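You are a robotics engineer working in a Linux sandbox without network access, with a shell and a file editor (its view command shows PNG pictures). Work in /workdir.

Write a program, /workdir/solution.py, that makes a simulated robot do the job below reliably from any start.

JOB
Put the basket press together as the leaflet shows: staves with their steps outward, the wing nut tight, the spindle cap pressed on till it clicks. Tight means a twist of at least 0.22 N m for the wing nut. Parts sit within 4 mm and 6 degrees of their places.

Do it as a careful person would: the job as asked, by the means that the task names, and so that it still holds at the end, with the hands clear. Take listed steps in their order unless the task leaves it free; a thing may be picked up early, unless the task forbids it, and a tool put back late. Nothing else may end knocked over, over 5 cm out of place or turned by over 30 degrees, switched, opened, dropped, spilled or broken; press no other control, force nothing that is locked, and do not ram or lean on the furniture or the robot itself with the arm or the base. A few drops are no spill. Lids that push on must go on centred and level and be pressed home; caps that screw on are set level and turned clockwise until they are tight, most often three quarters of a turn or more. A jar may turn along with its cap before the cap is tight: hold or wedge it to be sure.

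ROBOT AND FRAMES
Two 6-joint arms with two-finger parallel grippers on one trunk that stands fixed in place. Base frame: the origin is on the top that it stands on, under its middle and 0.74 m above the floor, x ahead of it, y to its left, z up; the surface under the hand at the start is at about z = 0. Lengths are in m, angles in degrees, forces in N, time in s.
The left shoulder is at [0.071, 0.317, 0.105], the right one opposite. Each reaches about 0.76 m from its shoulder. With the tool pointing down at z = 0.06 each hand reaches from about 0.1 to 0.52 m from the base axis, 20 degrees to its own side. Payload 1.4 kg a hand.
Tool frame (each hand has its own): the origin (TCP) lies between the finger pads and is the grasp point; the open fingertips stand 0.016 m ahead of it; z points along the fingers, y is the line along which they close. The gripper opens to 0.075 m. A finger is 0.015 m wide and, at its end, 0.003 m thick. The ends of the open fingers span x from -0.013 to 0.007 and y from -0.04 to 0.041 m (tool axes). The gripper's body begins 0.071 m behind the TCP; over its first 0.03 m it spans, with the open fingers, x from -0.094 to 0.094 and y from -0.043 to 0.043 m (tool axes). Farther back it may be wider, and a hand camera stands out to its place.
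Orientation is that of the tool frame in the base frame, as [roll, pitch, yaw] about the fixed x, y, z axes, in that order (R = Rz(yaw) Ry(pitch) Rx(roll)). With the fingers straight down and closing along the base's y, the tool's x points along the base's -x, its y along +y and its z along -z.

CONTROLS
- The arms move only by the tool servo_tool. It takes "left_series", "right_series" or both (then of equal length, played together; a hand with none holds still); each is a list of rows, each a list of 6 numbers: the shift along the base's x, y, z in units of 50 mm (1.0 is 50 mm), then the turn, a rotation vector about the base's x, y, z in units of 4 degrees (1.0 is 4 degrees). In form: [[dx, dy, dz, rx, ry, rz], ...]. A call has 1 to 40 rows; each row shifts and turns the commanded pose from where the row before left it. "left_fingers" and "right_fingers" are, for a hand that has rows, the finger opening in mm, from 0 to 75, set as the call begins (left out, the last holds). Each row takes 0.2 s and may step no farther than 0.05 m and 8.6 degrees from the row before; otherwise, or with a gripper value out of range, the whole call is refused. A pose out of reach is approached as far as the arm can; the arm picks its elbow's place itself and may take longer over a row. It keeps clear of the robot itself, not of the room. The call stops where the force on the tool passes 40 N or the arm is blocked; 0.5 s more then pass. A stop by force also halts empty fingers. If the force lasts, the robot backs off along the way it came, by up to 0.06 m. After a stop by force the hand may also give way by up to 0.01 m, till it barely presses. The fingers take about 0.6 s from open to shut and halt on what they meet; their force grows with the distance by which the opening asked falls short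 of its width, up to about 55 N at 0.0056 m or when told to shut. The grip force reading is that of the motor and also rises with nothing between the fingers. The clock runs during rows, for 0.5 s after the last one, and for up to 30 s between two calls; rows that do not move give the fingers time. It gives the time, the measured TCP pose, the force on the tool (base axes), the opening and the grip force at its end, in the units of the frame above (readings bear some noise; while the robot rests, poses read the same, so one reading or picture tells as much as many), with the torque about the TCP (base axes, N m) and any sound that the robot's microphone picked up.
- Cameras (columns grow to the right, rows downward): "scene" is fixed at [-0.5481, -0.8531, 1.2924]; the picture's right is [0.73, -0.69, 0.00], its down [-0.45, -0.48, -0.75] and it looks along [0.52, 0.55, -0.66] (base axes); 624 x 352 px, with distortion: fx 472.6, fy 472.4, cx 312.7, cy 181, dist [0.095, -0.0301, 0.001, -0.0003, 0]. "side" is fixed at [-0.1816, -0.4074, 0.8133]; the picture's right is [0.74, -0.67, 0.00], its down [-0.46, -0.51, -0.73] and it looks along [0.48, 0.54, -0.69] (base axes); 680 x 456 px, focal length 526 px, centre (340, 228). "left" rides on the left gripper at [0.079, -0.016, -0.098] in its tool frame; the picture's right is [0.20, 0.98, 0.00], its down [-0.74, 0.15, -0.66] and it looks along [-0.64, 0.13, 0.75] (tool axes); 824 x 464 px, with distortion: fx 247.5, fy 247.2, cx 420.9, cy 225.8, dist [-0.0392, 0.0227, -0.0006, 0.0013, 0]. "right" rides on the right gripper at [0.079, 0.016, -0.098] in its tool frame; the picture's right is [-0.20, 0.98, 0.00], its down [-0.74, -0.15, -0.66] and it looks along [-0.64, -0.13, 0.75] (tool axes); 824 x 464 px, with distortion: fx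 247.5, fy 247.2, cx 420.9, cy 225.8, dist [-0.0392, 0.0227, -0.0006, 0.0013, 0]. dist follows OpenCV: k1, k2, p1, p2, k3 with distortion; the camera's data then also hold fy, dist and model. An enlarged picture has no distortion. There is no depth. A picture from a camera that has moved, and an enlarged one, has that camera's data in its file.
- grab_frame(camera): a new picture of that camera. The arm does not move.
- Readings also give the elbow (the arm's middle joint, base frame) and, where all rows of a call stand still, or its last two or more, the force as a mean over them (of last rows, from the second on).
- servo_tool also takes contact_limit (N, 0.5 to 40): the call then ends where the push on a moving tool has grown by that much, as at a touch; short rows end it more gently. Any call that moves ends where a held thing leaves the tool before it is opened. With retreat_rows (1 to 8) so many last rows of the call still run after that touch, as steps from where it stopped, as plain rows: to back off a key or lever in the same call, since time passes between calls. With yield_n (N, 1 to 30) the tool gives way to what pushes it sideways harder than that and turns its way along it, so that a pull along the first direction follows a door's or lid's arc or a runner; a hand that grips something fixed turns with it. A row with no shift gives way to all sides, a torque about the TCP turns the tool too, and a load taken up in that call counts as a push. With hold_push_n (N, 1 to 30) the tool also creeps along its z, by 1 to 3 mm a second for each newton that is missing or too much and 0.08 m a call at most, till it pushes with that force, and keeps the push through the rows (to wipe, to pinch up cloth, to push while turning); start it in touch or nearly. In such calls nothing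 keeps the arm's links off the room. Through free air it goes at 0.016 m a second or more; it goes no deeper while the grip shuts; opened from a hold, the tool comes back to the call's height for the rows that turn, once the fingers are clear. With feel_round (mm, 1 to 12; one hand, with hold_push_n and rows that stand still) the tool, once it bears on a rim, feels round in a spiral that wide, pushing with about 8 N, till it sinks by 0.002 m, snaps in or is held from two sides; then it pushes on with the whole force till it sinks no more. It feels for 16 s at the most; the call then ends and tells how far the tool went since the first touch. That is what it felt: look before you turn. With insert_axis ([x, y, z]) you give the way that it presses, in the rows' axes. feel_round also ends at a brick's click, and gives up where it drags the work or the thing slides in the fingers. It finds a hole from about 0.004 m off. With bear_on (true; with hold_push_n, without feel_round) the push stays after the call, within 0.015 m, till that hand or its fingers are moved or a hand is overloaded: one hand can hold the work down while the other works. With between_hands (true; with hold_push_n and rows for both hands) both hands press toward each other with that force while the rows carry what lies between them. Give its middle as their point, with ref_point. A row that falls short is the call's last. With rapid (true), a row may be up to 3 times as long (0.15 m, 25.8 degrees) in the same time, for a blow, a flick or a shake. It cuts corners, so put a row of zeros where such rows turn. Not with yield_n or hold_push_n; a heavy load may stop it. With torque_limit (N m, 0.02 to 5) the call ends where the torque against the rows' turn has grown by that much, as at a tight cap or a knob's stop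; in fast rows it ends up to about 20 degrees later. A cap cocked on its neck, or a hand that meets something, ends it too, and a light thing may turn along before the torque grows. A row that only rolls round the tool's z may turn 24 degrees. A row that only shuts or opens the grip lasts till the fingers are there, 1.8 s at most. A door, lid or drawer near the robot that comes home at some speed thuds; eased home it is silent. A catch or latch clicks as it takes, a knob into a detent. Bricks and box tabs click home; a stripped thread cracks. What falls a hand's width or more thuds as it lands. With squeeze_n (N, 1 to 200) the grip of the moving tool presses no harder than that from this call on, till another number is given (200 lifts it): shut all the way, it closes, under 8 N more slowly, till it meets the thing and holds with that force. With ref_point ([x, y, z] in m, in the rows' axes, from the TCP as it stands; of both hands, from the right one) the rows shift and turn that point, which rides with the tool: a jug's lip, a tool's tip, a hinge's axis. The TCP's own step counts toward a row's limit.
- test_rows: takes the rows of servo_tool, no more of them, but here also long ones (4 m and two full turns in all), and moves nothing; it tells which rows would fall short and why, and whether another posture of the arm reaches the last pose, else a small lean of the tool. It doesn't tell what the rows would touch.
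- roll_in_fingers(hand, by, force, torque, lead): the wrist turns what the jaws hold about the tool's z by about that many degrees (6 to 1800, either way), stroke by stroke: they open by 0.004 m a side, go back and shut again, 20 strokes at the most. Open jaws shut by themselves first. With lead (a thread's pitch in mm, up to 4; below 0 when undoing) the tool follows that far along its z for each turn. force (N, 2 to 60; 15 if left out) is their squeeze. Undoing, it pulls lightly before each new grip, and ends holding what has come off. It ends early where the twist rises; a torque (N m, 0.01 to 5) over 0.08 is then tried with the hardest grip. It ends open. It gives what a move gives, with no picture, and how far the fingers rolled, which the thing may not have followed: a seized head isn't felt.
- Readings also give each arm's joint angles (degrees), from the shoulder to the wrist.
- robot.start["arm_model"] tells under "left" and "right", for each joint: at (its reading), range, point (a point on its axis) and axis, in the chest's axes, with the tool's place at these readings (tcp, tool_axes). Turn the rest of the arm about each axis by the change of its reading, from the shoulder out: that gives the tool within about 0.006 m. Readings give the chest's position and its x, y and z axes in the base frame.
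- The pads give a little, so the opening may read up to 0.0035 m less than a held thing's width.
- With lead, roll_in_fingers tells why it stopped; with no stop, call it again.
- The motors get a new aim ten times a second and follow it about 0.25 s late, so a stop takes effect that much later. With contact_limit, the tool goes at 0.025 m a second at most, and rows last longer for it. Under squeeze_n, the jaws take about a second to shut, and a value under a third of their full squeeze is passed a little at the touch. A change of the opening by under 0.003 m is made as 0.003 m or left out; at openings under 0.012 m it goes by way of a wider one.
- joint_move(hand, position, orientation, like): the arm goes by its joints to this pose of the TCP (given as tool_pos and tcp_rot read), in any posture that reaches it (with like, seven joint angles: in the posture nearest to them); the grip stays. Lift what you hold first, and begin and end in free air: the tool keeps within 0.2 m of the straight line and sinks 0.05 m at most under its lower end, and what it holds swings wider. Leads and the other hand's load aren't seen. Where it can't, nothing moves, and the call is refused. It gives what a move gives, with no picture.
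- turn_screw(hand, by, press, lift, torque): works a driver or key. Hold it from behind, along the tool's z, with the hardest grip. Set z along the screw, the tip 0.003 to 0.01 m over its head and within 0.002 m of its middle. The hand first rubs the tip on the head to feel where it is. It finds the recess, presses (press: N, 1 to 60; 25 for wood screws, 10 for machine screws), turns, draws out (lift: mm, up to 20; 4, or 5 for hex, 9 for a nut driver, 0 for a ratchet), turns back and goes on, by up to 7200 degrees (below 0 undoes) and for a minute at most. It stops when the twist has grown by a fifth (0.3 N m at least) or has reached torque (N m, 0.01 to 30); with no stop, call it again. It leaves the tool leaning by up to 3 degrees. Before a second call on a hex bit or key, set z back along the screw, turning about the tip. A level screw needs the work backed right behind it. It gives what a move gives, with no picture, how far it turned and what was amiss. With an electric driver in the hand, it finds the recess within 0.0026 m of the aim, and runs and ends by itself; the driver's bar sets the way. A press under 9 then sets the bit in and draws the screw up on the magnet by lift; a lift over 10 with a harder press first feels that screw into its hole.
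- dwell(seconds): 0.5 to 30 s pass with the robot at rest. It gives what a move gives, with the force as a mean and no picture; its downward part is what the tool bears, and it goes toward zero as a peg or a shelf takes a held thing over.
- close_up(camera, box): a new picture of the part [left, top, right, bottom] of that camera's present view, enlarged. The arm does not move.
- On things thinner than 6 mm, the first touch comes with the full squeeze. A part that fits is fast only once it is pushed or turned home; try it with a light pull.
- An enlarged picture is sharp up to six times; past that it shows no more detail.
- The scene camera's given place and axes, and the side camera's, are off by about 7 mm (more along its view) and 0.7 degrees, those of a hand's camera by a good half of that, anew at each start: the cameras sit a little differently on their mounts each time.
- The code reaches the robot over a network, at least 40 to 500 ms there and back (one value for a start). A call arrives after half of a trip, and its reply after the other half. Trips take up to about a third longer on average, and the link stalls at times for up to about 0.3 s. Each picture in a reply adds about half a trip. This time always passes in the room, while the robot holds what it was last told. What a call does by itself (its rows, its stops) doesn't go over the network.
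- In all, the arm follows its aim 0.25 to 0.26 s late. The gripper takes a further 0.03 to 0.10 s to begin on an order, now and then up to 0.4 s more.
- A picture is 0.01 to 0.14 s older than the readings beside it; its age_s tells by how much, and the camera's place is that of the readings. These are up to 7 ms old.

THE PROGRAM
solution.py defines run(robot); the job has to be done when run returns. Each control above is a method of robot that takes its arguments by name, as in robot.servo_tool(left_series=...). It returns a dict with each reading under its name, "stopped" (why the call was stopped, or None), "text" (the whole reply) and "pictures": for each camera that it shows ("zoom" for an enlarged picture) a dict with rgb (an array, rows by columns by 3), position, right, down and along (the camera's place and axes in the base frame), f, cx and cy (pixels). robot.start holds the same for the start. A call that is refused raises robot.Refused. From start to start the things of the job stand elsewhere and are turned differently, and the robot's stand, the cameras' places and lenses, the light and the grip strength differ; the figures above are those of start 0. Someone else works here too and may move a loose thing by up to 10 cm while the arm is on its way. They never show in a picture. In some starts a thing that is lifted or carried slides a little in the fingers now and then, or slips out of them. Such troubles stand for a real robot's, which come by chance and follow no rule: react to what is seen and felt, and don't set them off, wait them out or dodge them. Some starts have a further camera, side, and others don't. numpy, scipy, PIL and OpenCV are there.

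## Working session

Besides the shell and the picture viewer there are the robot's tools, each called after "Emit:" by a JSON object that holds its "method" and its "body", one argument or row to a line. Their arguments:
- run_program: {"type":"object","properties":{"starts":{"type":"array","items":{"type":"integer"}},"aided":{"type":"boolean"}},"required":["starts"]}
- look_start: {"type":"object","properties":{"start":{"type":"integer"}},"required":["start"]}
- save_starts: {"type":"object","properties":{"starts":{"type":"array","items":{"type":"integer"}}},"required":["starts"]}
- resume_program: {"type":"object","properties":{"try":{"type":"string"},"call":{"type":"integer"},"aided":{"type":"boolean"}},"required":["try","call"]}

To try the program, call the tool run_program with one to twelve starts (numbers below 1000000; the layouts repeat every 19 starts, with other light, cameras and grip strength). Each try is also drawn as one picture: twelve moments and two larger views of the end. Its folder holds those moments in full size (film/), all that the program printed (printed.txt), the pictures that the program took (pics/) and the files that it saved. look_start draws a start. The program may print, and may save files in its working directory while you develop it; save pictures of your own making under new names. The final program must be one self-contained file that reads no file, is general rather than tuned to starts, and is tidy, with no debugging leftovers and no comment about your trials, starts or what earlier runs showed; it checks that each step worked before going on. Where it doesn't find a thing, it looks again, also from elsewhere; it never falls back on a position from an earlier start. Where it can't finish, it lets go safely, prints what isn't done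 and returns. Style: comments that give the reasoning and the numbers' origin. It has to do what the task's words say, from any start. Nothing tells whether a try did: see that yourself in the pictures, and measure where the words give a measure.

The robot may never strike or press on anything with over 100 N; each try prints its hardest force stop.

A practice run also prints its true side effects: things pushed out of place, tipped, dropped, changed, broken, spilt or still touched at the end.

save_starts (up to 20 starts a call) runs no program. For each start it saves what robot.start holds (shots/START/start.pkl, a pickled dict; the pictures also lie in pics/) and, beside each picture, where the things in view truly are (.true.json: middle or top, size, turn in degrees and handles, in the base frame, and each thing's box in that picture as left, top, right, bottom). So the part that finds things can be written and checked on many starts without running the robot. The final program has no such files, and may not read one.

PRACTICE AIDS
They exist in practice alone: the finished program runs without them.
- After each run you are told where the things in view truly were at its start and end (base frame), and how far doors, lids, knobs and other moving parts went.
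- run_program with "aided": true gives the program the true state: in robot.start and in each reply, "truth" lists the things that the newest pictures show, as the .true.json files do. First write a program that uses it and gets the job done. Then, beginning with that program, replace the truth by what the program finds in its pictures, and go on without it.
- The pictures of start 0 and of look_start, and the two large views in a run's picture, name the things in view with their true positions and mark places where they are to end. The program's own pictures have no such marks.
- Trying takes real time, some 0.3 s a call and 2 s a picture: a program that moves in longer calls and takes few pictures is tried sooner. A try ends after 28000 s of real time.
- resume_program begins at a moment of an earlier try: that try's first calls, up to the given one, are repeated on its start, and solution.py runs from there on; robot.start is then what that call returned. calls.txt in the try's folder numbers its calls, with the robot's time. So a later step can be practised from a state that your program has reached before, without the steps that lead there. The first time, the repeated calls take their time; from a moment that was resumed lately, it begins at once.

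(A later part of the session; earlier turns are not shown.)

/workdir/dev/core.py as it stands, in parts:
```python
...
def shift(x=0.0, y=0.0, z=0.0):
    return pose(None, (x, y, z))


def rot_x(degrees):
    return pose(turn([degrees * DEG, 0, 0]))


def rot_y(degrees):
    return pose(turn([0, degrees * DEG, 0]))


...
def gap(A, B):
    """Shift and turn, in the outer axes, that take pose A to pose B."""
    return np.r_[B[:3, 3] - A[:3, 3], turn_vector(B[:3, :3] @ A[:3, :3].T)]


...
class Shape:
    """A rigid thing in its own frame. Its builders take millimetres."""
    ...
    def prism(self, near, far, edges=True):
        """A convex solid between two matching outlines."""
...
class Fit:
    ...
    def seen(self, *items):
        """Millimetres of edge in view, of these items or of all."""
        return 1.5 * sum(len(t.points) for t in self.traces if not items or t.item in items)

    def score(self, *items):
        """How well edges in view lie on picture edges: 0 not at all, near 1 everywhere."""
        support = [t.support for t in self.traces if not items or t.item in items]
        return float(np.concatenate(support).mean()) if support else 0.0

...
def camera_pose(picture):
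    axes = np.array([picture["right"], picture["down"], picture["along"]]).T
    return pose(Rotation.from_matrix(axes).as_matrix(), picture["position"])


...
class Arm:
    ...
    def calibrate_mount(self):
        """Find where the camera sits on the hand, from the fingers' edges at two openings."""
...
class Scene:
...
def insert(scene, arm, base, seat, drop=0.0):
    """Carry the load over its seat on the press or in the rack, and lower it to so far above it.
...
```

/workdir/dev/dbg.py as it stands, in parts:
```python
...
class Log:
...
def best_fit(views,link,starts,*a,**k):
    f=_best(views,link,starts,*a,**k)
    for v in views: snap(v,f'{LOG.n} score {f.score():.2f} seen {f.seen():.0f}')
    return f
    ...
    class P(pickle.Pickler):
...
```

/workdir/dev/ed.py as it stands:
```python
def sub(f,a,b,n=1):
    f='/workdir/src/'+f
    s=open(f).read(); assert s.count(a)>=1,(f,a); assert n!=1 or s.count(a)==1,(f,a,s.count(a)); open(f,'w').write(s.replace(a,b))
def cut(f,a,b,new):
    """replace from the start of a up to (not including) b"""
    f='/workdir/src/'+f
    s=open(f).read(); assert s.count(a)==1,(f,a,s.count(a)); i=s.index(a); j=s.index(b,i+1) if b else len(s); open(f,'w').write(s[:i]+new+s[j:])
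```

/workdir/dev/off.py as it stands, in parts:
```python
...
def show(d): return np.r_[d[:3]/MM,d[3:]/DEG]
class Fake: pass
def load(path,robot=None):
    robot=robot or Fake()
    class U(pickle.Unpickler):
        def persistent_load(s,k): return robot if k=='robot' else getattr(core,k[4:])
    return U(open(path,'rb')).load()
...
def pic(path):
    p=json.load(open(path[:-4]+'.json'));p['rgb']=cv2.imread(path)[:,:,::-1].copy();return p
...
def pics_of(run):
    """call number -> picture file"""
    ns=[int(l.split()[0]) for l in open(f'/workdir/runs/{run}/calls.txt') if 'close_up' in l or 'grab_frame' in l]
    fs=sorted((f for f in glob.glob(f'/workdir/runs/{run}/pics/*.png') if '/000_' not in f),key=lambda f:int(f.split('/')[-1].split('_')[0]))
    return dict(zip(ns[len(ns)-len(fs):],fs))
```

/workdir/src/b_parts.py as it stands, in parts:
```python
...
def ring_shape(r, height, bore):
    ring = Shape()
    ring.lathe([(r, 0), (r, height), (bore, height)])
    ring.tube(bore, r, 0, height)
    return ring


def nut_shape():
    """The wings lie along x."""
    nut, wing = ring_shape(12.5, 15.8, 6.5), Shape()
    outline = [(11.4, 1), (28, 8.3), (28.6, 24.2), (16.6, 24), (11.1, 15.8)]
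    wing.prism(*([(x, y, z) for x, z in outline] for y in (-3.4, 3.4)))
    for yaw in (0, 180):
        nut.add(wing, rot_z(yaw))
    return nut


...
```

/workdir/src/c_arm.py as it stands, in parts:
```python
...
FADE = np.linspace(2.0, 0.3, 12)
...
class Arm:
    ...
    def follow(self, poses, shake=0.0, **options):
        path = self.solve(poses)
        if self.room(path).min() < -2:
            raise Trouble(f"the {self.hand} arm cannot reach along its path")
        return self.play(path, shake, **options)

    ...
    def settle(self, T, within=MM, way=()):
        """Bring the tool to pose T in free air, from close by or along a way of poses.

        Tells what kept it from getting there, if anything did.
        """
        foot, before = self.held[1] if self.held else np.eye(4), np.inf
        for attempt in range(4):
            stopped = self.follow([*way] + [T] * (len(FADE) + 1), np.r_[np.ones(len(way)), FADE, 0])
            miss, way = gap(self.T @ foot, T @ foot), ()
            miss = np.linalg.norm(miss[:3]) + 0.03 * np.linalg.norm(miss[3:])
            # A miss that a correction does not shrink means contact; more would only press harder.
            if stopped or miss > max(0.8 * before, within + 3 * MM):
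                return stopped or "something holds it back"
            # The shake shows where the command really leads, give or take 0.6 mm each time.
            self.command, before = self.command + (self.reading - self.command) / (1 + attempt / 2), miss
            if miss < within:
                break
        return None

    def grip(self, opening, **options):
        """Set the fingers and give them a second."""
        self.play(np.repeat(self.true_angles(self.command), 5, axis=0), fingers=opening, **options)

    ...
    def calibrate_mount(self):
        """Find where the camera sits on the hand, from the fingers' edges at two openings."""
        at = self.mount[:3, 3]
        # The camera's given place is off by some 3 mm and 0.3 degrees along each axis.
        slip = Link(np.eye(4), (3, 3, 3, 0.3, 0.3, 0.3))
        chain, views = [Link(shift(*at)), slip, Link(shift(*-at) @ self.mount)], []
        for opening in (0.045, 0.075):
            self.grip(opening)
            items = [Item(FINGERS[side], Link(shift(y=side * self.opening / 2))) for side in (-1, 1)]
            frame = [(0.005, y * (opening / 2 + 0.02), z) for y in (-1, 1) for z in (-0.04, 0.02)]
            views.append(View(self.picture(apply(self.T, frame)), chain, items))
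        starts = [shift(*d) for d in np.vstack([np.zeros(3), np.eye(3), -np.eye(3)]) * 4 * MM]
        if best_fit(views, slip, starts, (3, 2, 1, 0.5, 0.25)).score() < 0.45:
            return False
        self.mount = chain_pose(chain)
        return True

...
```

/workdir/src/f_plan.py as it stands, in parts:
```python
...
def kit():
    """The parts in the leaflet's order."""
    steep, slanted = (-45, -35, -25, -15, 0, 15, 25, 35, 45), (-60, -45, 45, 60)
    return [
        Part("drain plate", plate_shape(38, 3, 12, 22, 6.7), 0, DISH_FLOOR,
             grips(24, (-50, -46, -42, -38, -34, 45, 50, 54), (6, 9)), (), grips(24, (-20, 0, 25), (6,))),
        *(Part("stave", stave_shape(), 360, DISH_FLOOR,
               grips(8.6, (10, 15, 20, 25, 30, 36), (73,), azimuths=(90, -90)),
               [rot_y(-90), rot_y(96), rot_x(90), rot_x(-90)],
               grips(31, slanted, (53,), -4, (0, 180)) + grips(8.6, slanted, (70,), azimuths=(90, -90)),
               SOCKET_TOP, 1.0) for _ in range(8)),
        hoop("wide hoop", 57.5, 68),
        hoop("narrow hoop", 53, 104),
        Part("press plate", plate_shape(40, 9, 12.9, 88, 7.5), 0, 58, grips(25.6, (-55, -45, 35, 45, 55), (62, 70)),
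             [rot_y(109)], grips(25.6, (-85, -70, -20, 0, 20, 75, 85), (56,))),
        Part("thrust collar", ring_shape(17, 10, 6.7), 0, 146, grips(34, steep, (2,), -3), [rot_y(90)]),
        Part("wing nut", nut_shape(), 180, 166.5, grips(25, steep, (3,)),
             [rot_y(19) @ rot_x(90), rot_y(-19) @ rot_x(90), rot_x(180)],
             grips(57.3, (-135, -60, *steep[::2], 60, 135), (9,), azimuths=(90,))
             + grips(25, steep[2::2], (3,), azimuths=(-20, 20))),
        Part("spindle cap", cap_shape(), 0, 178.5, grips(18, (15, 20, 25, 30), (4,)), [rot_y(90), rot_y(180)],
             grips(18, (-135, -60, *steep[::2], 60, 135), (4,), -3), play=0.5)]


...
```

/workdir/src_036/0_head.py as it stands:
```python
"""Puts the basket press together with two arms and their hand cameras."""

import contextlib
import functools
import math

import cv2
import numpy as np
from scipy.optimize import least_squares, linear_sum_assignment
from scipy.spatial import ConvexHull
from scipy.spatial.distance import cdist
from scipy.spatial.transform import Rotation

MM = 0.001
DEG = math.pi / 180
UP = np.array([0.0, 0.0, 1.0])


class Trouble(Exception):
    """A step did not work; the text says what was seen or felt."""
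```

```bash
cd /workdir; cat src/h_fasten* src/i_job*; cat dev/dbg.py dev/off.py dev/p5.py dev/p6.py dev/h1.py dev/ed.py
```

```text
# ---------------------------------------------------------------------------
# The wing nut and the cap.
# ---------------------------------------------------------------------------

# The wrist cannot stand upright over the spindle, so the leaning hand circles it.
HEADINGS = np.arange(0, 360, 5)


def circling_strain(scene, arm, nut, grip, openings):
    """The strain of holding the nut by this grip, at each heading about the spindle."""
    poses = shift(*nut.T[:3, 3]) @ spins(2, HEADINGS * DEG) @ grip.T
    return np.max([strain(scene, arm, poses, (0,), opening, [nut])[:, 0] for opening in openings], axis=0)


def worst_ahead(costs, degrees):
    """For each heading, the worst cost met on turning clockwise so far."""
    return np.max([np.roll(costs, k) for k in range(degrees // 5 + 1)], axis=0)


def wind(arm, nut, degrees, step, limit):
    """Turn the gripped nut clockwise in steps, until the twist passes the limit (N m).

    Gives the degrees turned and the twists that were read.
    """
    top, done, twists = shift(z=-1.5 * MM) @ arm.T, 0, []
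    while done < degrees and not (twists and twists[-1] > limit):
        angles = np.minimum(done + step * np.array([0.5, 1, 1, 1]), degrees)
        if arm.follow([about(nut.T[:3, 3], -UP * a * DEG) @ top for a in angles], np.r_[1, 1, 1, 0]):
            raise Trouble("the hand was stopped while turning the wing nut")
        done = angles[-1]
        twists.append(arm.torque[2] + np.cross(arm.T[:3, 3] - nut.T[:3, 3], arm.force)[2])
    arm.follow([arm.T] * 3, np.r_[1, 1, 0])
    print("  wind", round(done), np.array(twists), round(arm.opening / MM, 1))
    return done, twists


def run_down(scene, nut):
    """Spin the nut down till it meets the collar, by quarter turns: by its hub and its wing tips in turn."""
    options = [(worst_ahead(circling_strain(scene, arm, nut, grip, (0.025, 0.075)), 110), arm, grip)
               for arm in scene.arms for grip in grips(25, (35, 40, 45), (4.5,))]
    costs, arm, grip = min(options, key=lambda option: option[0].min())
    if costs.min() > HOPELESS:
        raise Trouble("no hand can circle the wing nut")
    last = HEADINGS[costs.argmin()] - 105
    hold = lambda heading: shift(*nut.T[:3, 3]) @ rot_z(heading) @ grip.T
    next_heading = lambda: last + 12 + (yaw_of(nut.T) - last - 12) % 90
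    scene.park(scene.other(arm))
    # Wide open, the fingers pass round the wings with 9 mm to spare.
    arm.grip(0.075)
    heading, idle = next_heading(), [0.08]
    way = scene.way_out(arm, hold(heading), 0.008)[::-1]
    scene.travel(arm, arm.solve(way[0])[0])
    arm.follow(way)
    # The thread is some 10 mm long with a pitch of 1.5 mm: 27 quarter turns.
    for _ in range(36):
        if not inspect(scene, arm, nut, 5 * MM):
            raise Trouble("the wing nut is not on the spindle")
        first = heading + wrap(yaw_of(nut.T) - heading, 90)
        first = first if abs(first - heading) < 8 else next_heading()
        arm.settle(hold(first), 1.5 * MM, [hold(h) for h in np.linspace(heading, first, 1 + int(abs(first - heading) / 5))])
        arm.grip(0)
        # Wing tips slip from the pads at some 0.5 N m, so this grip ends at the first resistance.
        limit = np.median(idle) + 0.2
        turned, twists = wind(arm, nut, first - last, 10, limit)
        arm.grip(0.075)
        nut.T, idle = nut.T @ rot_z(-turned), idle + twists
        if twists[-1] > limit:
            break
        heading = next_heading()
        arm.follow([hold(h) for h in np.linspace(last, heading, 16)])
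    inspect(scene, arm, nut, 5 * MM)
    arm.follow(scene.way_out(arm, arm.T, 0.008))
    return np.median(idle)


def tighten(scene, nut, idle):
    """Twist the nut well past the 0.22 N m that is asked for, since the twist is only reckoned
    from the motors. Tells whether it stood that."""
    # By the hub, the wings catch on the fingers once the hand is 25 degrees ahead of the nut.
    # The wing tips serve where no arm can reach round to that, but they slip at 0.7 N m.
    ways = [(25, skew, 36 + skew, 0.55, abs(skew + 10) / 50) for skew in (-20, -10, 0, 10, 20)]
    ways.append((57.3, 90, 18, 0.42, 4))
    plans = []
    for arm in scene.arms:
        for lean in (35, 45, 55):
            for width, skew, degrees, twist, dislike in ways:
                grip = grips(width, (lean,), (3 if width < 50 else 4.5,), azimuths=(skew,))[0]
                costs = worst_ahead(circling_strain(scene, arm, nut, grip, (grip.width, grip.width + 0.016)), degrees)
                for source in upright(nut.T) @ nut.turns():
                    cost = costs[round(yaw_of(source) / 5) % len(HEADINGS)] + dislike
                    plans.append((Plan(cost, arm, nut, grip, source, source), degrees, idle + twist))
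    plan, degrees, limit = min(plans, key=lambda option: option[0].strain)
    if plan.strain > 2 * HOPELESS:
        raise Trouble("no hand can take the wing nut")
    arm = plan.arm
    nut.T, arm.held = take_hold(scene, plan) @ arm.held[1], None
    turned, twists = wind(arm, nut, degrees, 1.5, limit)
    release(scene, arm, nut, nut.T @ rot_z(-min(turned, 5)))
    return max(twists) > limit


def screw_nut(scene, nut):
    """One go at screwing the nut down. Tells whether it is tight."""
    if nut.T is None:
        find_again(scene, nut, seats_for(scene, nut)[:1])
    stood = tighten(scene, nut, run_down(scene, nut))
    print("  nut", stood, None if nut.T is None else show(gap(scene.press.T, nut.T)))
    # Down on the collar its foot is at 156 mm; a twist from higher up is a jam.
    return stood and nut.T is not None and nut.T[2, 3] < 0.161


def press_home(arm):
    """Push the held part straight down, harder and harder, till it clicks."""
    T, force, clicked = arm.T, 0, lambda: "snap" in arm.heard or "click" in arm.heard
    # Push fits take up to 25 N; the robot stops by itself at 40.
    while not clicked() and force < 38 and arm.force[2] < 32:
        force += 3
        if arm.press([T] * 4, force, np.r_[1, 1, 1, 0]):
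            break
        print("  push", force, arm.force, clicked())
    arm.press([T] * 8, np.linspace(force, 0, 8), 0)
    if not clicked():
        raise Trouble(f"the {arm.held[0].name} does not click")


# ---------------------------------------------------------------------------
# The job.
# ---------------------------------------------------------------------------

def seats_for(scene, part):
    """All poses in which a part of this kind is in its place."""
    if part.name == "stave":
        turns = spins(2, np.arange(0, 360, 45) * DEG) @ shift(SOCKET_CIRCLE * MM)
    else:
        # The leaflet shows the hoops' lugs square to the spout; all else goes on at any turn.
        turns = spins(2, np.arange(90, 450, 180 if "hoop" in part.name else 7.5) * DEG)
    return scene.press.T @ shift(z=part.seat) @ turns


def sits_at(part, seat):
    """Whether a part was seen in this seat. The spindle or socket holds it sideways to a
    millimetre, so across the table the test only has to allow for the sighting's error."""
    error = np.abs(gap(seat, nearest_turn(part, part.T, seat)))
    return error[:2].max() < 6 * MM and error[2] < 4 * MM and error[3:].max() < 4 * DEG


def seat_next(scene, parts):
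    """Make one carry toward putting these like parts in place. Tells whether all are there."""
    seats = seats_for(scene, parts[0])
    for part in parts:
        if part.T is None:
            find_again(scene, part, seats)
    is_cap = parts[0].name == "spindle cap"
    loose = [part for part in parts if not any(sits_at(part, seat) for seat in seats)
             or is_cap and not scene.clicked]
    if not loose:
        return True
    if len(parts) > 1:
        plan = plan_stave(scene, loose, [seat for seat in seats if not any(sits_at(p, seat) for p in parts)])
    else:
        plan = plan_carry(scene, parts[0], seats)
    tell(plan)
    arm, plan.arm.heard = plan.arm, ""
    lift(scene, arm, take_hold(scene, plan))
    if not plan.final:
        set_down(scene, arm, plan.goal)
        return False
    insert(scene, arm, scene.press, plan.goal, plan.drop)
    if is_cap:
        press_home(arm)
        scene.clicked = True
    release(scene, arm, plan.part, plan.goal)
    return False


def persist(scene, step, what, rounds):
    """Repeat a step till it tells that it is done. After a mishap it begins again with free hands."""
    for _ in range(rounds):
        try:
            if step(scene, what):
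                return
        except Trouble as trouble:
            print("Beginning again, since", trouble)
            for arm in sorted(scene.arms, key=lambda arm: scene.clearance(arm, arm.q)[0]):
                free_hand(scene, arm)
    raise Trouble(f"it did not work in {rounds} rounds")


def steps_of(parts):
    """The leaflet's steps: what each is called, its function, what it works on, and its rounds."""
    steps = []
    for name in dict.fromkeys(part.name for part in parts):
        alike = [part for part in parts if part.name == name]
        steps.append((f"fitting the {name}" + "s" * (len(alike) > 1), seat_next, alike, len(alike) + 10))
        if name == "wing nut":
            steps.append(("tightening the wing nut", screw_nut, alike[0], 6))
    return steps


def run(robot):
    scene, parts = Scene(robot), kit()
    steps = steps_of(parts)
    try:
        find_press(scene)
        find_kit(scene, parts)
        while steps:
            persist(scene, *steps[0][1:])
            steps.pop(0)
    except Trouble as trouble:
        print(f"Stopping, since {trouble}. Not done:", ", ".join(step[0] for step in steps))
    for arm in scene.arms:
        try:
            free_hand(scene, arm)
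        except Trouble as trouble:
            print(f"The {arm.hand} hand is not drawn back, since {trouble}")
    if not steps:
        print("The press is put together.")


# ===== dev harness =====
import pickle, time, os
np.set_printoptions(precision=2, suppress=True, linewidth=170)
def show(d): return np.r_[d[:3]/MM, d[3:]/DEG]
class Log:
    def __init__(s, robot, n=0):
        s.r=robot; s.start=robot.start; s.Refused=robot.Refused; s.n=n; s.t=0
    def __getattr__(s, name):
        if name.startswith('__'): raise AttributeError(name)
        def f(**k):
            r=getattr(s.r,name)(**k); s.n+=1; s.t=r.get('time_s',s.t); s.last=r
            if r.get('stopped'): print(f'  [{s.n}] stopped:',r['stopped'])
            for line in r['text'].split('\n'):
                if not line.startswith(('left_','right_','time_s','chest','left joints','right joints','stops so far','stopped in')) and name not in('grab_frame','close_up','test_rows') and line.strip() and 'truth' not in line: print(f'  [{s.n}] text:',line[:300])
            return r
        return f
def draw(view, fit=None):
    im=view.picture['rgb'][:,:,::-1].copy()
    for t in view.traces():
        t.search(4); t.match(max(.8,.3*t.scale()))
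        for u,s in zip(t.at,t.support): cv2.circle(im,tuple(int(x) for x in u*16),12,(0,255,0) if s>.2 else(255,0,255),-1,cv2.LINE_AA,4)
    return im
NO=[0]
def snap(view,label):
    im=draw(view); cv2.putText(im,label,(5,18),0,.55,(0,255,255),2); NO[0]+=1
    cv2.imwrite(f'v{LOG.n:04d}_{NO[0]:03d}.jpg',im,[cv2.IMWRITE_JPEG_QUALITY,88])
_best=best_fit
def best_fit(views,link,starts,*a,**k):
    f=_best(views,link,starts,*a,**k)
    for v in views: snap(v,f'{LOG.n} score {f.score():.2f} seen {f.seen():.0f}')
    return f
def truth(robot):
    th={}
    for t in robot.start['truth']: th.setdefault(t['name'],[]).append(t)
    return th
def _enc(o):
    return o
def save(scene,name):
    for a in scene.arms: a.reply=None
    import copyreg,io
    class P(pickle.Pickler):
        def persistent_id(s,o):
            if o is scene.robot: return 'robot'
            if isinstance(o,type) and globals().get(o.__name__) is o: return 'cls:'+o.__name__
    P(open(f'state_{name}_{LOG.n}.pkl','wb')).dump(scene);print('saved',name,LOG.n)
def load(path,robot):
    class U(pickle.Unpickler):
        def persistent_load(s,k): return robot if k=='robot' else globals()[k[4:]]
    return U(open(path,'rb')).load()
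def seed(scene,robot):
    th={}
    for t in robot.start['truth']: th[(t['name'],tuple(t['centre']))]=t
    W=scene.press.T@shift(-.35,-.15);print('gauge',W[:2,3]/MM,yaw_of(W))
    parts=scene.parts=kit();S=[t for t in th.values() if t['name']=='beech stave'];c=np.mean([t['centre'] for t in S],0)
    for p in parts:
        if p.name=='stave':
            t=S.pop();a=t['yaw']+90;p.T=W@shift(*t['centre'][:2],.006)@rot_z(a)@shift(-4.25*MM)
        else:
            t=[t for t in th.values() if t['name']==p.name][0];p.T=W@shift(*t['centre'][:2])@rot_z(t['yaw'])
    scene.rack=Thing('rack',rack_shape(),W@shift(*c[:2])@rot_z(a+90));scene.things+=parts+[scene.rack]
    scene.things.remove(scene.beyond);scene.floor=0
    wall=Shape();wall.prism(*([(0,y,0),(96,y,265),(190,y,0)] for y in(-350,300)));scene.things.append(Thing('leaflet',wall,shift(.55,.15)))
def lean(G): return -math.degrees(math.asin(np.clip(G[2,0],-1,1)))
def tell(p): print(f'[{LOG.n} {LOG.t:.0f}s] plan',p.part.name,p.arm.hand,'lean',round(lean(p.grip.T)),'strain',round(p.strain,1),'drop',round(p.drop/MM),'yaws',round(yaw_of(p.source)),round(yaw_of(p.goal)),'' if p.final else f'STAGE {p.goal[:3,3]/MM} tilt {tilt_of(p.goal):.0f}',f'cpu {time.process_time():.0f}')
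def _tinit(s,*a):
    Exception.__init__(s,*a);print(f'  [{LOG.n}] TROUBLE',*a)
Trouble.__init__=_tinit
def keep(arm,picture): pickle.dump((arm.hand,arm.reading,arm.opening,picture),open(f'wide_{LOG.n}.pkl','wb'))
def refresh(scene):
    for t in scene.things:
        if not isinstance(t,Part): t.__init__(t.name,press_shape() if t.name=='press' else rack_shape() if t.name=='rack' else t.shape,t.T,t.period)
    for p,n in zip(scene.parts,kit()):
        T,last=p.T,getattr(p,'last',None);p.__dict__.update(n.__dict__);p.T=T;p.last=last
    scene.__dict__.setdefault('shunned',[]);scene.__dict__.setdefault('clicked',False)
    for a in scene.arms: a.heard='';a.linkage.limits[0,2]=20*DEG
def resume(robot,path):
    global LOG
    LOG=robot=Log(robot,int(path.split('_')[-1][:-4]));scene=load('/workdir/runs/'+path,robot);refresh(scene);return scene

import traceback,sys
NOTES=[]
def _tinit(s,*a):
    Exception.__init__(s,*a);print(f'  [{LOG.n}] TROUBLE',*a);NOTES.append(f'{LOG.n}:'+str(a[0])[4:48])
Trouble.__init__=_tinit
_seat_next=seat_next
def seat_next(scene,parts):
    save(scene,parts[0].name.replace(' ',''));return _seat_next(scene,parts)
_screw=screw_nut
def screw_nut(scene,nut):
    save(scene,'screw');return _screw(scene,nut)
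_kit=find_kit
def find_kit(scene,parts):
    scene.parts=parts;save(scene,'cal');_kit(scene,parts)
def finish(): print(' '*2500,f'{LOG.t:.0f}s cpu {time.process_time():.0f}',NOTES[:8])
def go_on(scene,first=0):
    for s in steps_of(scene.parts)[first:]: persist(scene,*s[1:])
    for a in scene.arms: free_hand(scene,a)
_run=run
def guarded(f):
    def run(robot):
        try: f(robot)
        except Exception as e: traceback.print_exc(file=sys.stdout);NOTES.append('EXC '+repr(e)[:80])
        finish()
    return run
@guarded
def run(robot):
    global LOG
    LOG=Log(robot);_run(LOG)
import sys,pickle,glob,os,time
sys.path.insert(0,'/workdir/dev')
import core
from core import *
np.set_printoptions(precision=2,suppress=True,linewidth=170)
def show(d): return np.r_[d[:3]/MM,d[3:]/DEG]
class Fake: pass
def load(path,robot=None):
    robot=robot or Fake()
    class U(pickle.Unpickler):
        def persistent_load(s,k): return robot if k=='robot' else getattr(core,k[4:])
    return U(open(path,'rb')).load()
def draw(view):
    im=view.picture['rgb'][:,:,::-1].copy()
    for t in view.traces():
        t.search(4); t.match(max(.8,.3*t.scale()))
        for u,s in zip(t.at,t.support): cv2.circle(im,tuple(int(x) for x in u*16),12,(0,255,0) if s>.2 else(255,0,255),-1,cv2.LINE_AA,4)
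    return im
def mont(ims,cols,sc=1,path='/workdir/pics/m.png'):
    ims=[cv2.resize(i,None,fx=sc,fy=sc,interpolation=cv2.INTER_AREA) for i in ims]
    H=max(i.shape[0] for i in ims);W=max(i.shape[1] for i in ims);rows=(len(ims)+cols-1)//cols
    M=np.zeros((H*rows,W*cols,3),np.uint8)
    for k,i in enumerate(ims):M[k//cols*H:k//cols*H+i.shape[0],k%cols*W:k%cols*W+i.shape[1]]=i
    cv2.imwrite(path,M)
from scipy.spatial import cKDTree
def dimfit(views,items,fn,P,free,widths=(1,.7,.5,.35,.25,.2,.2),sd=1.5):
    p0=dict(P)
    for w in widths:
        s=fn(**P)
        for it in items: it.shape=s
        f=Fit(views,(w,));n=6*len(f.slots);N=n+len(free);H=np.zeros((N,N));b=np.zeros(N)
        for link,k in f.slots.items(): H[6*k:6*k+6,6*k:6*k+6]=link.weight;b[6*k:6*k+6]=-link.weight@link.offset()
        pert={}
        for j,k in enumerate(free):
            H[n+j,n+j]=sd**-2;b[n+j]=-(P[k]-p0[k])/sd**2;Q=dict(P);Q[k]+=1e-4;pert[k]=fn(**Q)
        for t in f.traces:
            away,trust=t.match(t.sigma);ww=trust*np.minimum(t.length,5)/20/t.sigma**2
            J=np.zeros((len(away),N));J[:,:n]=t.rows(f.slots);T=chain_pose(t.item.chain);eye=apply(inverse(T),chain_pose(t.view.chain)[:3,3])
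            if t.item in items:
                base=t.item.shape.edges_from(eye)[0];idx=cKDTree(base).query(t.points)[1];g=t.gradient()@T[:3,:3]
                for j,k in enumerate(free):
                    q=pert[k].edges_from(eye)[0]
                    if len(q)==len(base): J[:,n+j]=(g*(q-base)[idx]).sum(1)/1e-4
            H+=J.T@(J*ww[:,None]);b+=J.T@(ww*away)
        C=np.linalg.inv(H);d=C@b
        for link,k in f.slots.items(): link.T=link.T@pose(turn(d[6*k+3:6*k+6]),d[6*k:6*k+3])
        for j,k in enumerate(free): P[k]+=d[n+j]
    s=fn(**P)
    for it in items: it.shape=s
    print(', '.join(f'{k}={P[k]:.2f}({math.sqrt(C[n+j,n+j]):.2f})' for j,k in enumerate(free)))
    return Fit(views,(.2,))
import json
def pic(path):
    p=json.load(open(path[:-4]+'.json'));p['rgb']=cv2.imread(path)[:,:,::-1].copy();return p
def at_picture(arm,p,opening=None):
    """put the arm where it stood for this picture (zoom pictures look along other axes)"""
    arm.picture=lambda *a,**k:p
def pics_of(run):
    """call number -> picture file"""
    ns=[int(l.split()[0]) for l in open(f'/workdir/runs/{run}/calls.txt') if 'close_up' in l or 'grab_frame' in l]
    fs=sorted((f for f in glob.glob(f'/workdir/runs/{run}/pics/*.png') if '/000_' not in f),key=lambda f:int(f.split('/')[-1].split('_')[0]))
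    return dict(zip(ns[len(ns)-len(fs):],fs))
from lay import *
def setup(s,seed):
    sc,parts=layout(s);rg=np.random.default_rng(seed*100+s)
    if seed:
        for a in sc.arms: a.errors[3:6]=rg.uniform(-5,5,3)*DEG;a.errors[6:10]=rg.uniform(0,3,4)*DEG
    sc.things.append(Thing('leaflet',leaflet_shape(),shift(.55,.15)));sc.parts=parts
    return sc,parts,rg
def do(sc,group):
    seats=seats_for(sc,group[0]);out=''
    for _ in range(len(group)+3):
        loose=[p for p in group if not any(sits_at(p,S) for S in seats)]
        if not loose: break
        try: pl=plan_stave(sc,loose,[S for S in seats if not any(sits_at(p,S) for p in group)]) if len(group)>1 else plan_carry(sc,group[0],seats)
        except Trouble as e:
            out+='[NO] ';p=[p for p in group if p.T is None][0];p.T=[S for S in seats if not any(q.T is not None and sits_at(q,S) for q in group)][0];continue
        pl.part.T=pl.goal
        if len(group)==1 or pl.strain>4 or not pl.final: out+=f"{pl.arm.hand[0]}{lean(pl.grip.T):.0f}:{pl.strain:.1f}{'' if pl.final else '*'}{'' if not pl.drop else '(d%d)'%(pl.drop/MM)} "
    return out+'| '
if __name__=='__main__':
  seed=int(sys.argv[1])
  for s in map(int,sys.argv[2:]):
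    sc,parts,rg=setup(s,seed);t=time.time();out=''
    for st in steps_of(parts):
        if st[1] is seat_next: out+=do(sc,st[2])
        else: st[2].T=shift(z=-.0105)@st[2].T
    print(s,out,f'{time.time()-t:.0f}s',flush=True)
from p5 import *
seed=int(sys.argv[1])
for s in map(int,sys.argv[2:]):
    sc,parts,rg=setup(s,seed);t=time.time();out=''
    for st in steps_of(parts):
        if st[1] is not seat_next: st[2].T=shift(z=-.0105)@st[2].T;continue
        g=st[2];seats=seats_for(sc,g[0])
        if len(g)>1:
            for p,S in zip(g,seats): p.T=S
            continue
        p=g[0];T0=p.T
        for k in range(2):
            while True:
                a=rg.uniform(0,7);T=shift(*np.array([math.cos(a),math.sin(a)])*rg.uniform(.05,.1))@T0@rot_z(rg.uniform(-30,30))
                P=apply(T,p.skin.reshape(-1,3))
                if min(o.shape.distance(apply(inverse(o.T),P)).min() for o in sc.placed(p))>.015: break
            p.T=T;r=do(sc,g)
            if 'NO' in r or any(float(x.split(':')[1].split('*')[0].split('(')[0])>9 for x in r.split() if ':' in x): out+=f'\n   {p.name} {T[:2,3]/MM} yaw {yaw_of(T):.0f} {r}'
    print(s,out,f'{time.time()-t:.0f}s',flush=True)
from off import *
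def prep(s,run='032'):
    st=pickle.load(open(f'/workdir/shots/{s}/start.pkl','rb'));r=Fake();r.start=st;sc=Scene(r);arm=sc.left
    P=pics_of(f'{run}_start{s}');ks=sorted(P);nom=arm.mount.copy()
    pics={k:pic(P[k]) for k in ks[:22]}
    zoom=[k for k in pics if 'dist' not in pics[k]]
    wide=[p for n,p in st['pictures'].items() if n in('scene','side')]+[pics[k] for k in ks[:2]]
    place=locate_dish(wide)
    def at(k):
        arm.reading=arm.command=arm.linkage.solve((camera_pose(pics[k])@inverse(nom))[None])[0]
    at(zoom[0]);it=iter(zoom[:2]);arm.picture=lambda *a,**k:pics[next(it)]
    def grip(o): arm.opening=o
    arm.grip=grip;print(s,arm.calibrate_mount(),place)
    return sc,arm,place,pics,zoom[2:],at
if __name__=='__main__':
  _b=core.best_fit
  def bf(*a,**k):
    f=_b(*a,**k);print(f' {f.score():.2f}/{f.seen():.0f}',end='');return f
  for s in map(int,sys.argv[1:]):
    core.best_fit=_b
    sc,arm,place,pics,zoom,at=prep(s);core.best_fit=bf
    for k in zoom[:(18 if s==12 else 3)]:
        sc.press=Thing('press',dish_shape(),shift(*place));sc.things=sc.things[:3]+[sc.press];at(k);arm.picture=lambda *a,**kw:pics[k];t=time.time()
        T,v=sight_press(sc,arm);print(' ->',k,None if T is None else show(gap(arm.T,T)),f'{time.time()-t:.1f}s',flush=True)
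def sub(f,a,b,n=1):
    f='/workdir/src/'+f
    s=open(f).read(); assert s.count(a)>=1,(f,a); assert n!=1 or s.count(a)==1,(f,a,s.count(a)); open(f,'w').write(s.replace(a,b))
def cut(f,a,b,new):
    """replace from the start of a up to (not including) b"""
    f='/workdir/src/'+f
    s=open(f).read(); assert s.count(a)==1,(f,a,s.count(a)); i=s.index(a); j=s.index(b,i+1) if b else len(s); open(f,'w').write(s[:i]+new+s[j:])
```

```bash
cd /workdir; cp -r src src_037; cat > /tmp/e1.py <<'EOF'
import sys; sys.path.insert(0,'/workdir/dev')
from ed import *
# 1
sub('c_arm.py','''        starts = [shift(*d) for d in np.vstack([np.zeros(3), np.eye(3), -np.eye(3)]) * 4 * MM]
        if best_fit(views, slip, starts, (3, 2, 1, 0.5, 0.25)).score() < 0.45:
''','''        starts = [shift(*d) for d in itertools.product((0, -5 * MM, 5 * MM), repeat=3)]
        # True fits score 0.55 to 0.8; those that pair the wrong edges stay under 0.45.
        if best_fit(views, slip, starts, (3, 2, 1, 0.5, 0.25)).score() < 0.48:
''')
sub('0_head.py','import functools\n','import functools\nimport itertools\n')
# 2
sub('b_parts.py','''    nut, wing = ring_shape(12.5, 15.8, 6.5), Shape()
    outline = [(11.4, 1), (28, 8.3), (28.6, 24.2), (16.6, 24), (11.1, 15.8)]
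    wing.prism(*([(x, y, z) for x, z in outline] for y in (-3.4, 3.4)))
''','''    nut, wing = ring_shape(12.5, 16, 6.5), Shape()
    outline = [(11.4, 0.4), (17.7, 0.4), (28.6, 10.3), (28.6, 25), (16.3, 25), (11.1, 15.8)]
    wing.prism(*([(x, y, z) for x, z in outline] for y in (-3.8, 3.8)))
''')
sub('f_plan.py','[rot_y(19) @ rot_x(90), rot_y(-19) @ rot_x(90), rot_x(180)]','[rot_y(18) @ rot_x(90), rot_y(-18) @ rot_x(90), rot_x(180)]')
# 4
cut('c_arm.py','        foot, before = self.held[1] if self.held else np.eye(4), np.inf','    def grip(self','''        foot, before, corrected = self.held[1] if self.held else np.eye(4), np.zeros(6), 0
        for attempt in range(5):
            stopped = self.follow([*way] + [T] * (len(FADE) + 1), np.r_[np.ones(len(way)), FADE, 0])
            if stopped:
                return stopped
            # A turn counts by what it does 3 cm away.
            miss, way = gap(self.T @ foot, T @ foot) * np.repeat((1, 0.03), 3), ()
            size = np.linalg.norm(miss[:3]) + np.linalg.norm(miss[3:])
            # A miss that outlasts its correction means contact; more would only press harder.
            if size > within + 3 * MM and miss @ before > 0.8 * before @ before:
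                self.command = self.command - corrected
                return "something holds it back"
            # The shake shows where the command really leads, give or take 0.6 mm each time.
            correction = (self.reading - self.command) / (1 + attempt / 2)
            self.command, corrected, before = self.command + correction, corrected + correction, miss
            if size < within:
                break
        return None

''')
EOF
python3 /tmp/e1.py; dev/mk.sh dev/dbg.py; cat dev/lay.py dev/fake.py; grep -h -B3 -A1 "slipped" runs/03*/printed.txt | grep -v "^--" | grep -v "^  down\|^  load\|^  base\|^  error" | cut -c1-200 | head -60; grep -l slipped runs/0*/printed.txt
```

```text
from off import *
import json
def layout(s):
    st=pickle.load(open(f'/workdir/shots/{s}/start.pkl','rb'));r=Fake();r.start=st;sc=Scene(r)
    th={}
    for f in glob.glob(f'/workdir/shots/{s}/pics/*.true.json'):
        for t in json.load(open(f))['things']: th[(t['name'],tuple(t['centre']))]=t
    sc.press=Thing('press',press_shape(),shift(.35,.15));sc.things.append(sc.press)
    parts=kit();S=[t for t in th.values() if t['name']=='beech stave']
    c=np.mean([t['centre'] for t in S],0)
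    for p in parts:
        if p.name=='stave':
            t=S.pop();a=t['yaw']+90;p.T=shift(*t['centre'][:2],.006)@rot_z(a)@shift(-4.25*MM)
            assert p.T[:2,0]@(p.T[:2,3]-c[:2])>0
        else:
            t=[t for t in th.values() if t['name']==p.name][0];p.T=shift(*t['centre'][:2])@rot_z(t['yaw'])
    sc.rack=Thing('rack',rack_shape(),shift(*c[:2])@rot_z(a+90));sc.things+=parts+[sc.rack]
    for arm in sc.arms: arm.reading=arm.command=np.array([35*np.sign(arm.linkage.foot[1]),-25,80,88,0,0])*DEG
    return sc,parts
def lean(G): return -math.degrees(math.asin(np.clip(G[2,0],-1,1)))
from lay import *
import core
class FakeRobot:
    class Refused(Exception): pass
    def __init__(s,sc):
        s.sc=sc;s.T={a.hand:a.linkage.frames(a.reading[None])[-1][0] for a in sc.arms};s.w={'left':.075,'right':.075};s.rows=0;s.width=0;s.worst=1
    def test_rows(s,**k): return {'text':'ok'}
    def servo_tool(s,**k):
        r={'stopped':None,'text':''}
        for h in s.T:
            for row in k.get(h+'_series',[]):
                assert np.linalg.norm(row[:3])<=1.0001 and np.linalg.norm(row[3:])*4<=8.6,row
                s.T[h]=moved(s.T[h],np.array(row)*([.05]*3+[4*DEG]*3));s.rows+=1
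            if h+'_fingers' in k: s.w[h]=max(k[h+'_fingers']*MM,s.width-MM)
            r[h+'_tool_pos']=s.T[h][:3,3];r[h+'_tcp_rot']=Rotation.from_matrix(s.T[h][:3,:3]).as_euler('xyz',degrees=True)
            r[h+'_gripper_width']=s.w[h];r[h+'_force']=r[h+'_ft_torque']=[0,0,0]
        return r
def setup(s,seed=0):
    sc,parts=layout(s);rg=np.random.default_rng(seed*100+s)
    if seed:
        for a in sc.arms: a.errors[3:6]=rg.uniform(-5,5,3)*DEG;a.errors[6:10]=rg.uniform(0,3,4)*DEG
    sc.parts=parts;sc.robot=FakeRobot(sc)
    for a in sc.arms: a.robot=sc.robot
    wall=Shape();wall.prism(*([(0,y,0),(96,y,265),(190,y,0)] for y in(-350,200)));sc.things.append(Thing('leaflet',wall,shift(.55,.15)))
    core.inspect=lambda *a,**k:True
    core.look_at_load=lambda *a,**k:np.eye(4)
    core.print=lambda *a,**k:None
    core.show=show
    return sc
  gripped stave 7.4 [ 1.16 -0.49 -0.01  0.12 -0.11  0.17]
  [218] stopped: stopped in row 24 (left hand): the held thing left the tool; the commanded pose is now the measured one
  [218] text: heard: thud
  [218] TROUBLE the stave slipped in the fingers
Beginning again, since the stave slipped in the fingers
saved stave 221
  inspect stave 0.65 495 [-0.09  2.32  0.68  0.23 -0.15  0.12]
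  gripped stave 7.0 [ 0.32  0.98  0.28  0.   -0.02  0.37]
  [324] stopped: stopped in row 9 (left hand): the held thing left the tool; the commanded pose is now the measured one
  [324] TROUBLE the stave slipped in the fingers
Beginning again, since the stave slipped in the fingers
saved stave 327
Beginning again, since no hand can take the stave to its seat
  [672] TROUBLE it did not work in 18 rounds
Stopping, since it did not work in 18 rounds. Not done: fitting the staves, fitting the wide hoop, fitting the narrow hoop, fitting the press plate, fitting the thrust collar, fitting the wing nut, ti
                                                                                                                                                                                                        
  inspect narrow hoop 0.63 1198 [  3.71   1.24   3.16  -0.54  -0.08 179.78]
  gripped narrow hoop 11.6 [ 0.69  0.75  0.61  0.1  -0.1  -0.07]
  [484] stopped: stopped in row 16 (right hand): the held thing left the tool; the commanded pose is now the measured one
  [484] TROUBLE the narrow hoop slipped in the fingers
Beginning again, since the narrow hoop slipped in the fingers
saved narrowhoop 487
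  inspect narrow hoop 0.67 1096 [ 1.84 -2.52  0.87 -0.02 -0.33 -0.19]
  gripped narrow hoop 11.6 [-0.53 -0.21  0.77 -0.11  0.02  0.07]
  [503] stopped: stopped in row 5 (right hand): the held thing left the tool; the commanded pose is now the measured one
  [503] TROUBLE the narrow hoop slipped in the fingers
Beginning again, since the narrow hoop slipped in the fingers
saved narrowhoop 506
  released spindle cap [-1.01 -0.56 -0.79 -0.14 -0.68  0.  ]
saved spindlecap 1113
The press is put together.
                                                                                                                                                                                                        
  gripped press plate 25.3 [-0.2   0.21 -0.04  0.1  -0.05 -0.02]
  [585] stopped: stopped in row 18 (right hand): the held thing left the tool; the commanded pose is now the measured one
  [585] text: heard: thud
  [585] TROUBLE the press plate slipped in the fingers
Beginning again, since the press plate slipped in the fingers
saved pressplate 588
Beginning again, since no hand can take the wing nut to its seat
  [697] TROUBLE it did not work in 11 rounds
Stopping, since it did not work in 11 rounds. Not done: fitting the wing nut, tightening the wing nut, fitting the spindle cap
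                                                                                                                                                                                                        
  inspect wing nut 0.54 356 [-0.81 -0.26  0.81 -1.02 -0.34  0.49]
  gripped wing nut 23.4 [ 0.94 -0.09  0.93  0.13 -0.07 -0.22]
  [665] stopped: stopped in row 8 (left hand): the held thing left the tool; the commanded pose is now the measured one
  [665] TROUBLE the wing nut slipped in the fingers
Beginning again, since the wing nut slipped in the fingers
saved wingnut 668
Beginning again, since no hand can take the spindle cap to its seat
  [1183] TROUBLE it did not work in 11 rounds
Stopping, since it did not work in 11 rounds. Not done: fitting the spindle cap
                                                                                                                                                                                                        
  inspect stave 0.68 507 [ 2.25  1.9   0.08 -0.   -1.73 -0.2 ]
  gripped stave 7.5 [-0.15  0.36  0.13  0.2  -0.16  0.14]
  [276] stopped: stopped in row 9 (left hand): the held thing left the tool; the commanded pose is now the measured one
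  [276] TROUBLE the stave slipped in the fingers
Beginning again, since the stave slipped in the fingers
saved stave 279
  inspect stave 0.5 318 [ 0.2   1.65 -0.17  0.71 -0.02  0.41]
  gripped stave 30.1 [ 0.08  0.35  0.97  0.06 -0.26 -0.06]
runs/031_start16/printed.txt
runs/032_start6/printed.txt
runs/032_start7/printed.txt
runs/037_start12/printed.txt
runs/037_start7/printed.txt
```

```bash
cd /workdir; cat > dev/h2.py <<'EOF'
from off import *
# mount scores, both arms
_b=core.best_fit
for run in sys.argv[1:]:
    s=int(run.split('start')[1]);st=pickle.load(open(f'/workdir/shots/{s}/start.pkl','rb'));r=Fake();r.start=st;sc=Scene(r)
    L=[l for l in open(f'/workdir/runs/{run}/calls.txt') if 'close_up' in l];P=pics_of(run)
    for arm in sc.arms:
        ks=[int(l.split()[0]) for l in L if f'"{arm.hand}"' in l or f"'{arm.hand}'" in l][:2]
        pics=[pic(P[k]) for k in ks];nom=arm.mount.copy()
        it=iter(pics);arm.picture=lambda *a,**k:next(it)
        def grip(o): arm.opening=o
        arm.grip=grip
        def bf(*a,**k):
            f=_b(*a,**k);print(run,arm.hand,ks,f' {f.score():.2f}/{f.seen():.0f}',end='');return f
        core.best_fit=bf
        # the zoom pictures carry their own axes, so the reading does not matter
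        t=time.time();ok=arm.calibrate_mount();print(ok,show(gap(nom,arm.mount)),f'{time.time()-t:.0f}s',flush=True)
EOF
cd dev; grep close_up ../runs/037_start17/calls.txt | head -3; timeout 550 python3 h2.py 037_start17 037_start0 037_start1 037_start3 037_start7 037_start9 037_start10 037_start11 037_start12 037_start15 037_start16 037_start18
```

```text
14 24.1 s close_up
16 26.0 s close_up
17 26.6 s close_upTraceback (most recent call last):
  File "/workdir/dev/h2.py", line 17, in <module>
    t=time.time();ok=arm.calibrate_mount();print(ok,show(gap(nom,arm.mount)),f'{time.time()-t:.0f}s',flush=True)
                     ~~~~~~~~~~~~~~~~~~~^^
  File "/workdir/dev/core.py", line 1096, in calibrate_mount
    views.append(View(self.picture(apply(self.T, frame)), chain, items))
                      ~~~~~~~~~~~~^^^^^^^^^^^^^^^^^^^^^^
  File "/workdir/dev/h2.py", line 10, in <lambda>
    it=iter(pics);arm.picture=lambda *a,**k:next(it)
                                            ~~~~^^^^
StopIteration
```

```bash
cd /workdir; cat > dev/h2.py <<'EOF'
from off import *
_b=core.best_fit
for run in sys.argv[1:]:
    s=int(run.split('start')[1]);st=pickle.load(open(f'/workdir/shots/{s}/start.pkl','rb'));r=Fake();r.start=st;sc=Scene(r)
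    P=pics_of(run);J={k:json.load(open(P[k][:-4]+'.json')) for k in sorted(P) if k<110}
    Z=[k for k in J if 'dist' not in J[k]]
    pairs=[(a,b) for a,b in zip(Z,Z[1:]) if b==a+2 and np.linalg.norm(np.subtract(J[a]['position'],J[b]['position']))<.004]
    for arm,ks in zip(sc.arms,(pairs[0],[p for p in pairs if p[0]>38][0])):
        pics=[pic(P[k]) for k in ks];nom=arm.mount.copy()
        it=iter(pics);arm.picture=lambda *a,**k:next(it)
        def grip(o): arm.opening=o
        arm.grip=grip
        def bf(*a,**k):
            f=_b(*a,**k);print(run,arm.hand,ks,f' {f.score():.2f}/{f.seen():.0f} ',end='');return f
        core.best_fit=bf
        t=time.time();ok=arm.calibrate_mount();print(ok,show(gap(nom,arm.mount)),f'{time.time()-t:.0f}s',flush=True)
EOF
cd dev; timeout 550 python3 h2.py 037_start17 037_start0 037_start1 037_start3 037_start7 037_start9 037_start10 037_start11 037_start12 037_start15 037_start16 037_start18
```

```text
037_start17 left (14, 16)  0.57/492 True [-0.11  0.72  2.16  0.09  0.32  0.33] 1s
037_start17 right (44, 46)  0.68/486 True [-7.45 -7.53  0.57  0.03  0.08 -0.22] 1s
037_start0 left (14, 16)  0.69/492 True [ 0.73 -0.74  2.73 -0.26 -0.3   0.14] 1s
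037_start0 right (44, 46)  0.71/492 True [-4.07 -2.57  0.74 -0.15  0.07 -0.27] 1s
037_start1 left (14, 16)  0.58/492 True [-2.44  2.22  0.15  0.25  0.34  0.38] 1s
037_start1 right (44, 46)  0.69/492 True [-2.58 -3.29 -0.59 -0.46  0.3  -0.14] 1s
037_start3 left (14, 16)  0.61/492 True [3.54 1.94 0.97 0.17 0.2  0.31] 1s
037_start3 right (44, 46)  0.71/492 True [ 1.73 -0.94  1.36  0.05 -0.35  0.06] 1s
037_start7 left (14, 16)  0.64/490 True [6.95 2.8  0.55 0.15 0.05 0.64] 1s
037_start7 right (44, 46)  0.69/492 True [ 0.94  0.46 -0.19 -0.19  0.34 -0.17] 1s
037_start9 left (14, 16)  0.60/492 True [ 1.58 -1.29 -4.25  0.02  0.18  0.42] 1s
037_start9 right (44, 46)  0.75/492 True [-2.21 -0.35  1.58  0.04 -0.13 -0.09] 1s
037_start10 left (14, 16)  0.58/492 True [-2.58  0.78 -3.4   0.06  0.28  0.63] 1s
037_start10 right (44, 46)  0.70/492 True [-3.74 -2.52  6.09 -0.12 -0.02 -0.42] 1s
037_start11 left (14, 16)  0.58/492 True [ 2.67 -0.7  -2.89 -0.03 -0.2   0.52] 1s
037_start11 right (44, 46)  0.66/492 True [-3.64 -0.23  0.39 -0.44  0.03  0.45] 1s
037_start12 left (14, 16)  0.68/492 True [-2.16 -0.8   3.46  0.02 -0.25  0.19] 1s
037_start12 right (44, 46)  0.65/492 True [-5.71  2.38  7.21 -0.3  -0.    0.44] 1s
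037_start15 left (14, 16)  0.66/492 True [-3.38 -0.74  1.63  0.01 -0.16  0.47] 1s
037_start15 right (44, 46)  0.70/492 True [-4.14  1.86  4.94 -0.25 -0.15 -0.46] 1s
037_start16 left (14, 16)  0.65/492 True [-0.82  0.17  0.97  0.32  0.05  0.54] 1s
037_start16 right (44, 46)  0.65/492 True [-4.12 -0.01  5.26 -0.13 -0.02 -0.79] 1s
037_start18 left (14, 16)  0.68/488 True [-3.6  -0.99  5.07 -0.1  -0.39  0.27] 1s
037_start18 right (44, 46)  0.69/492 True [-3.79  1.76  4.01 -0.49  0.04 -0.63] 1s
```

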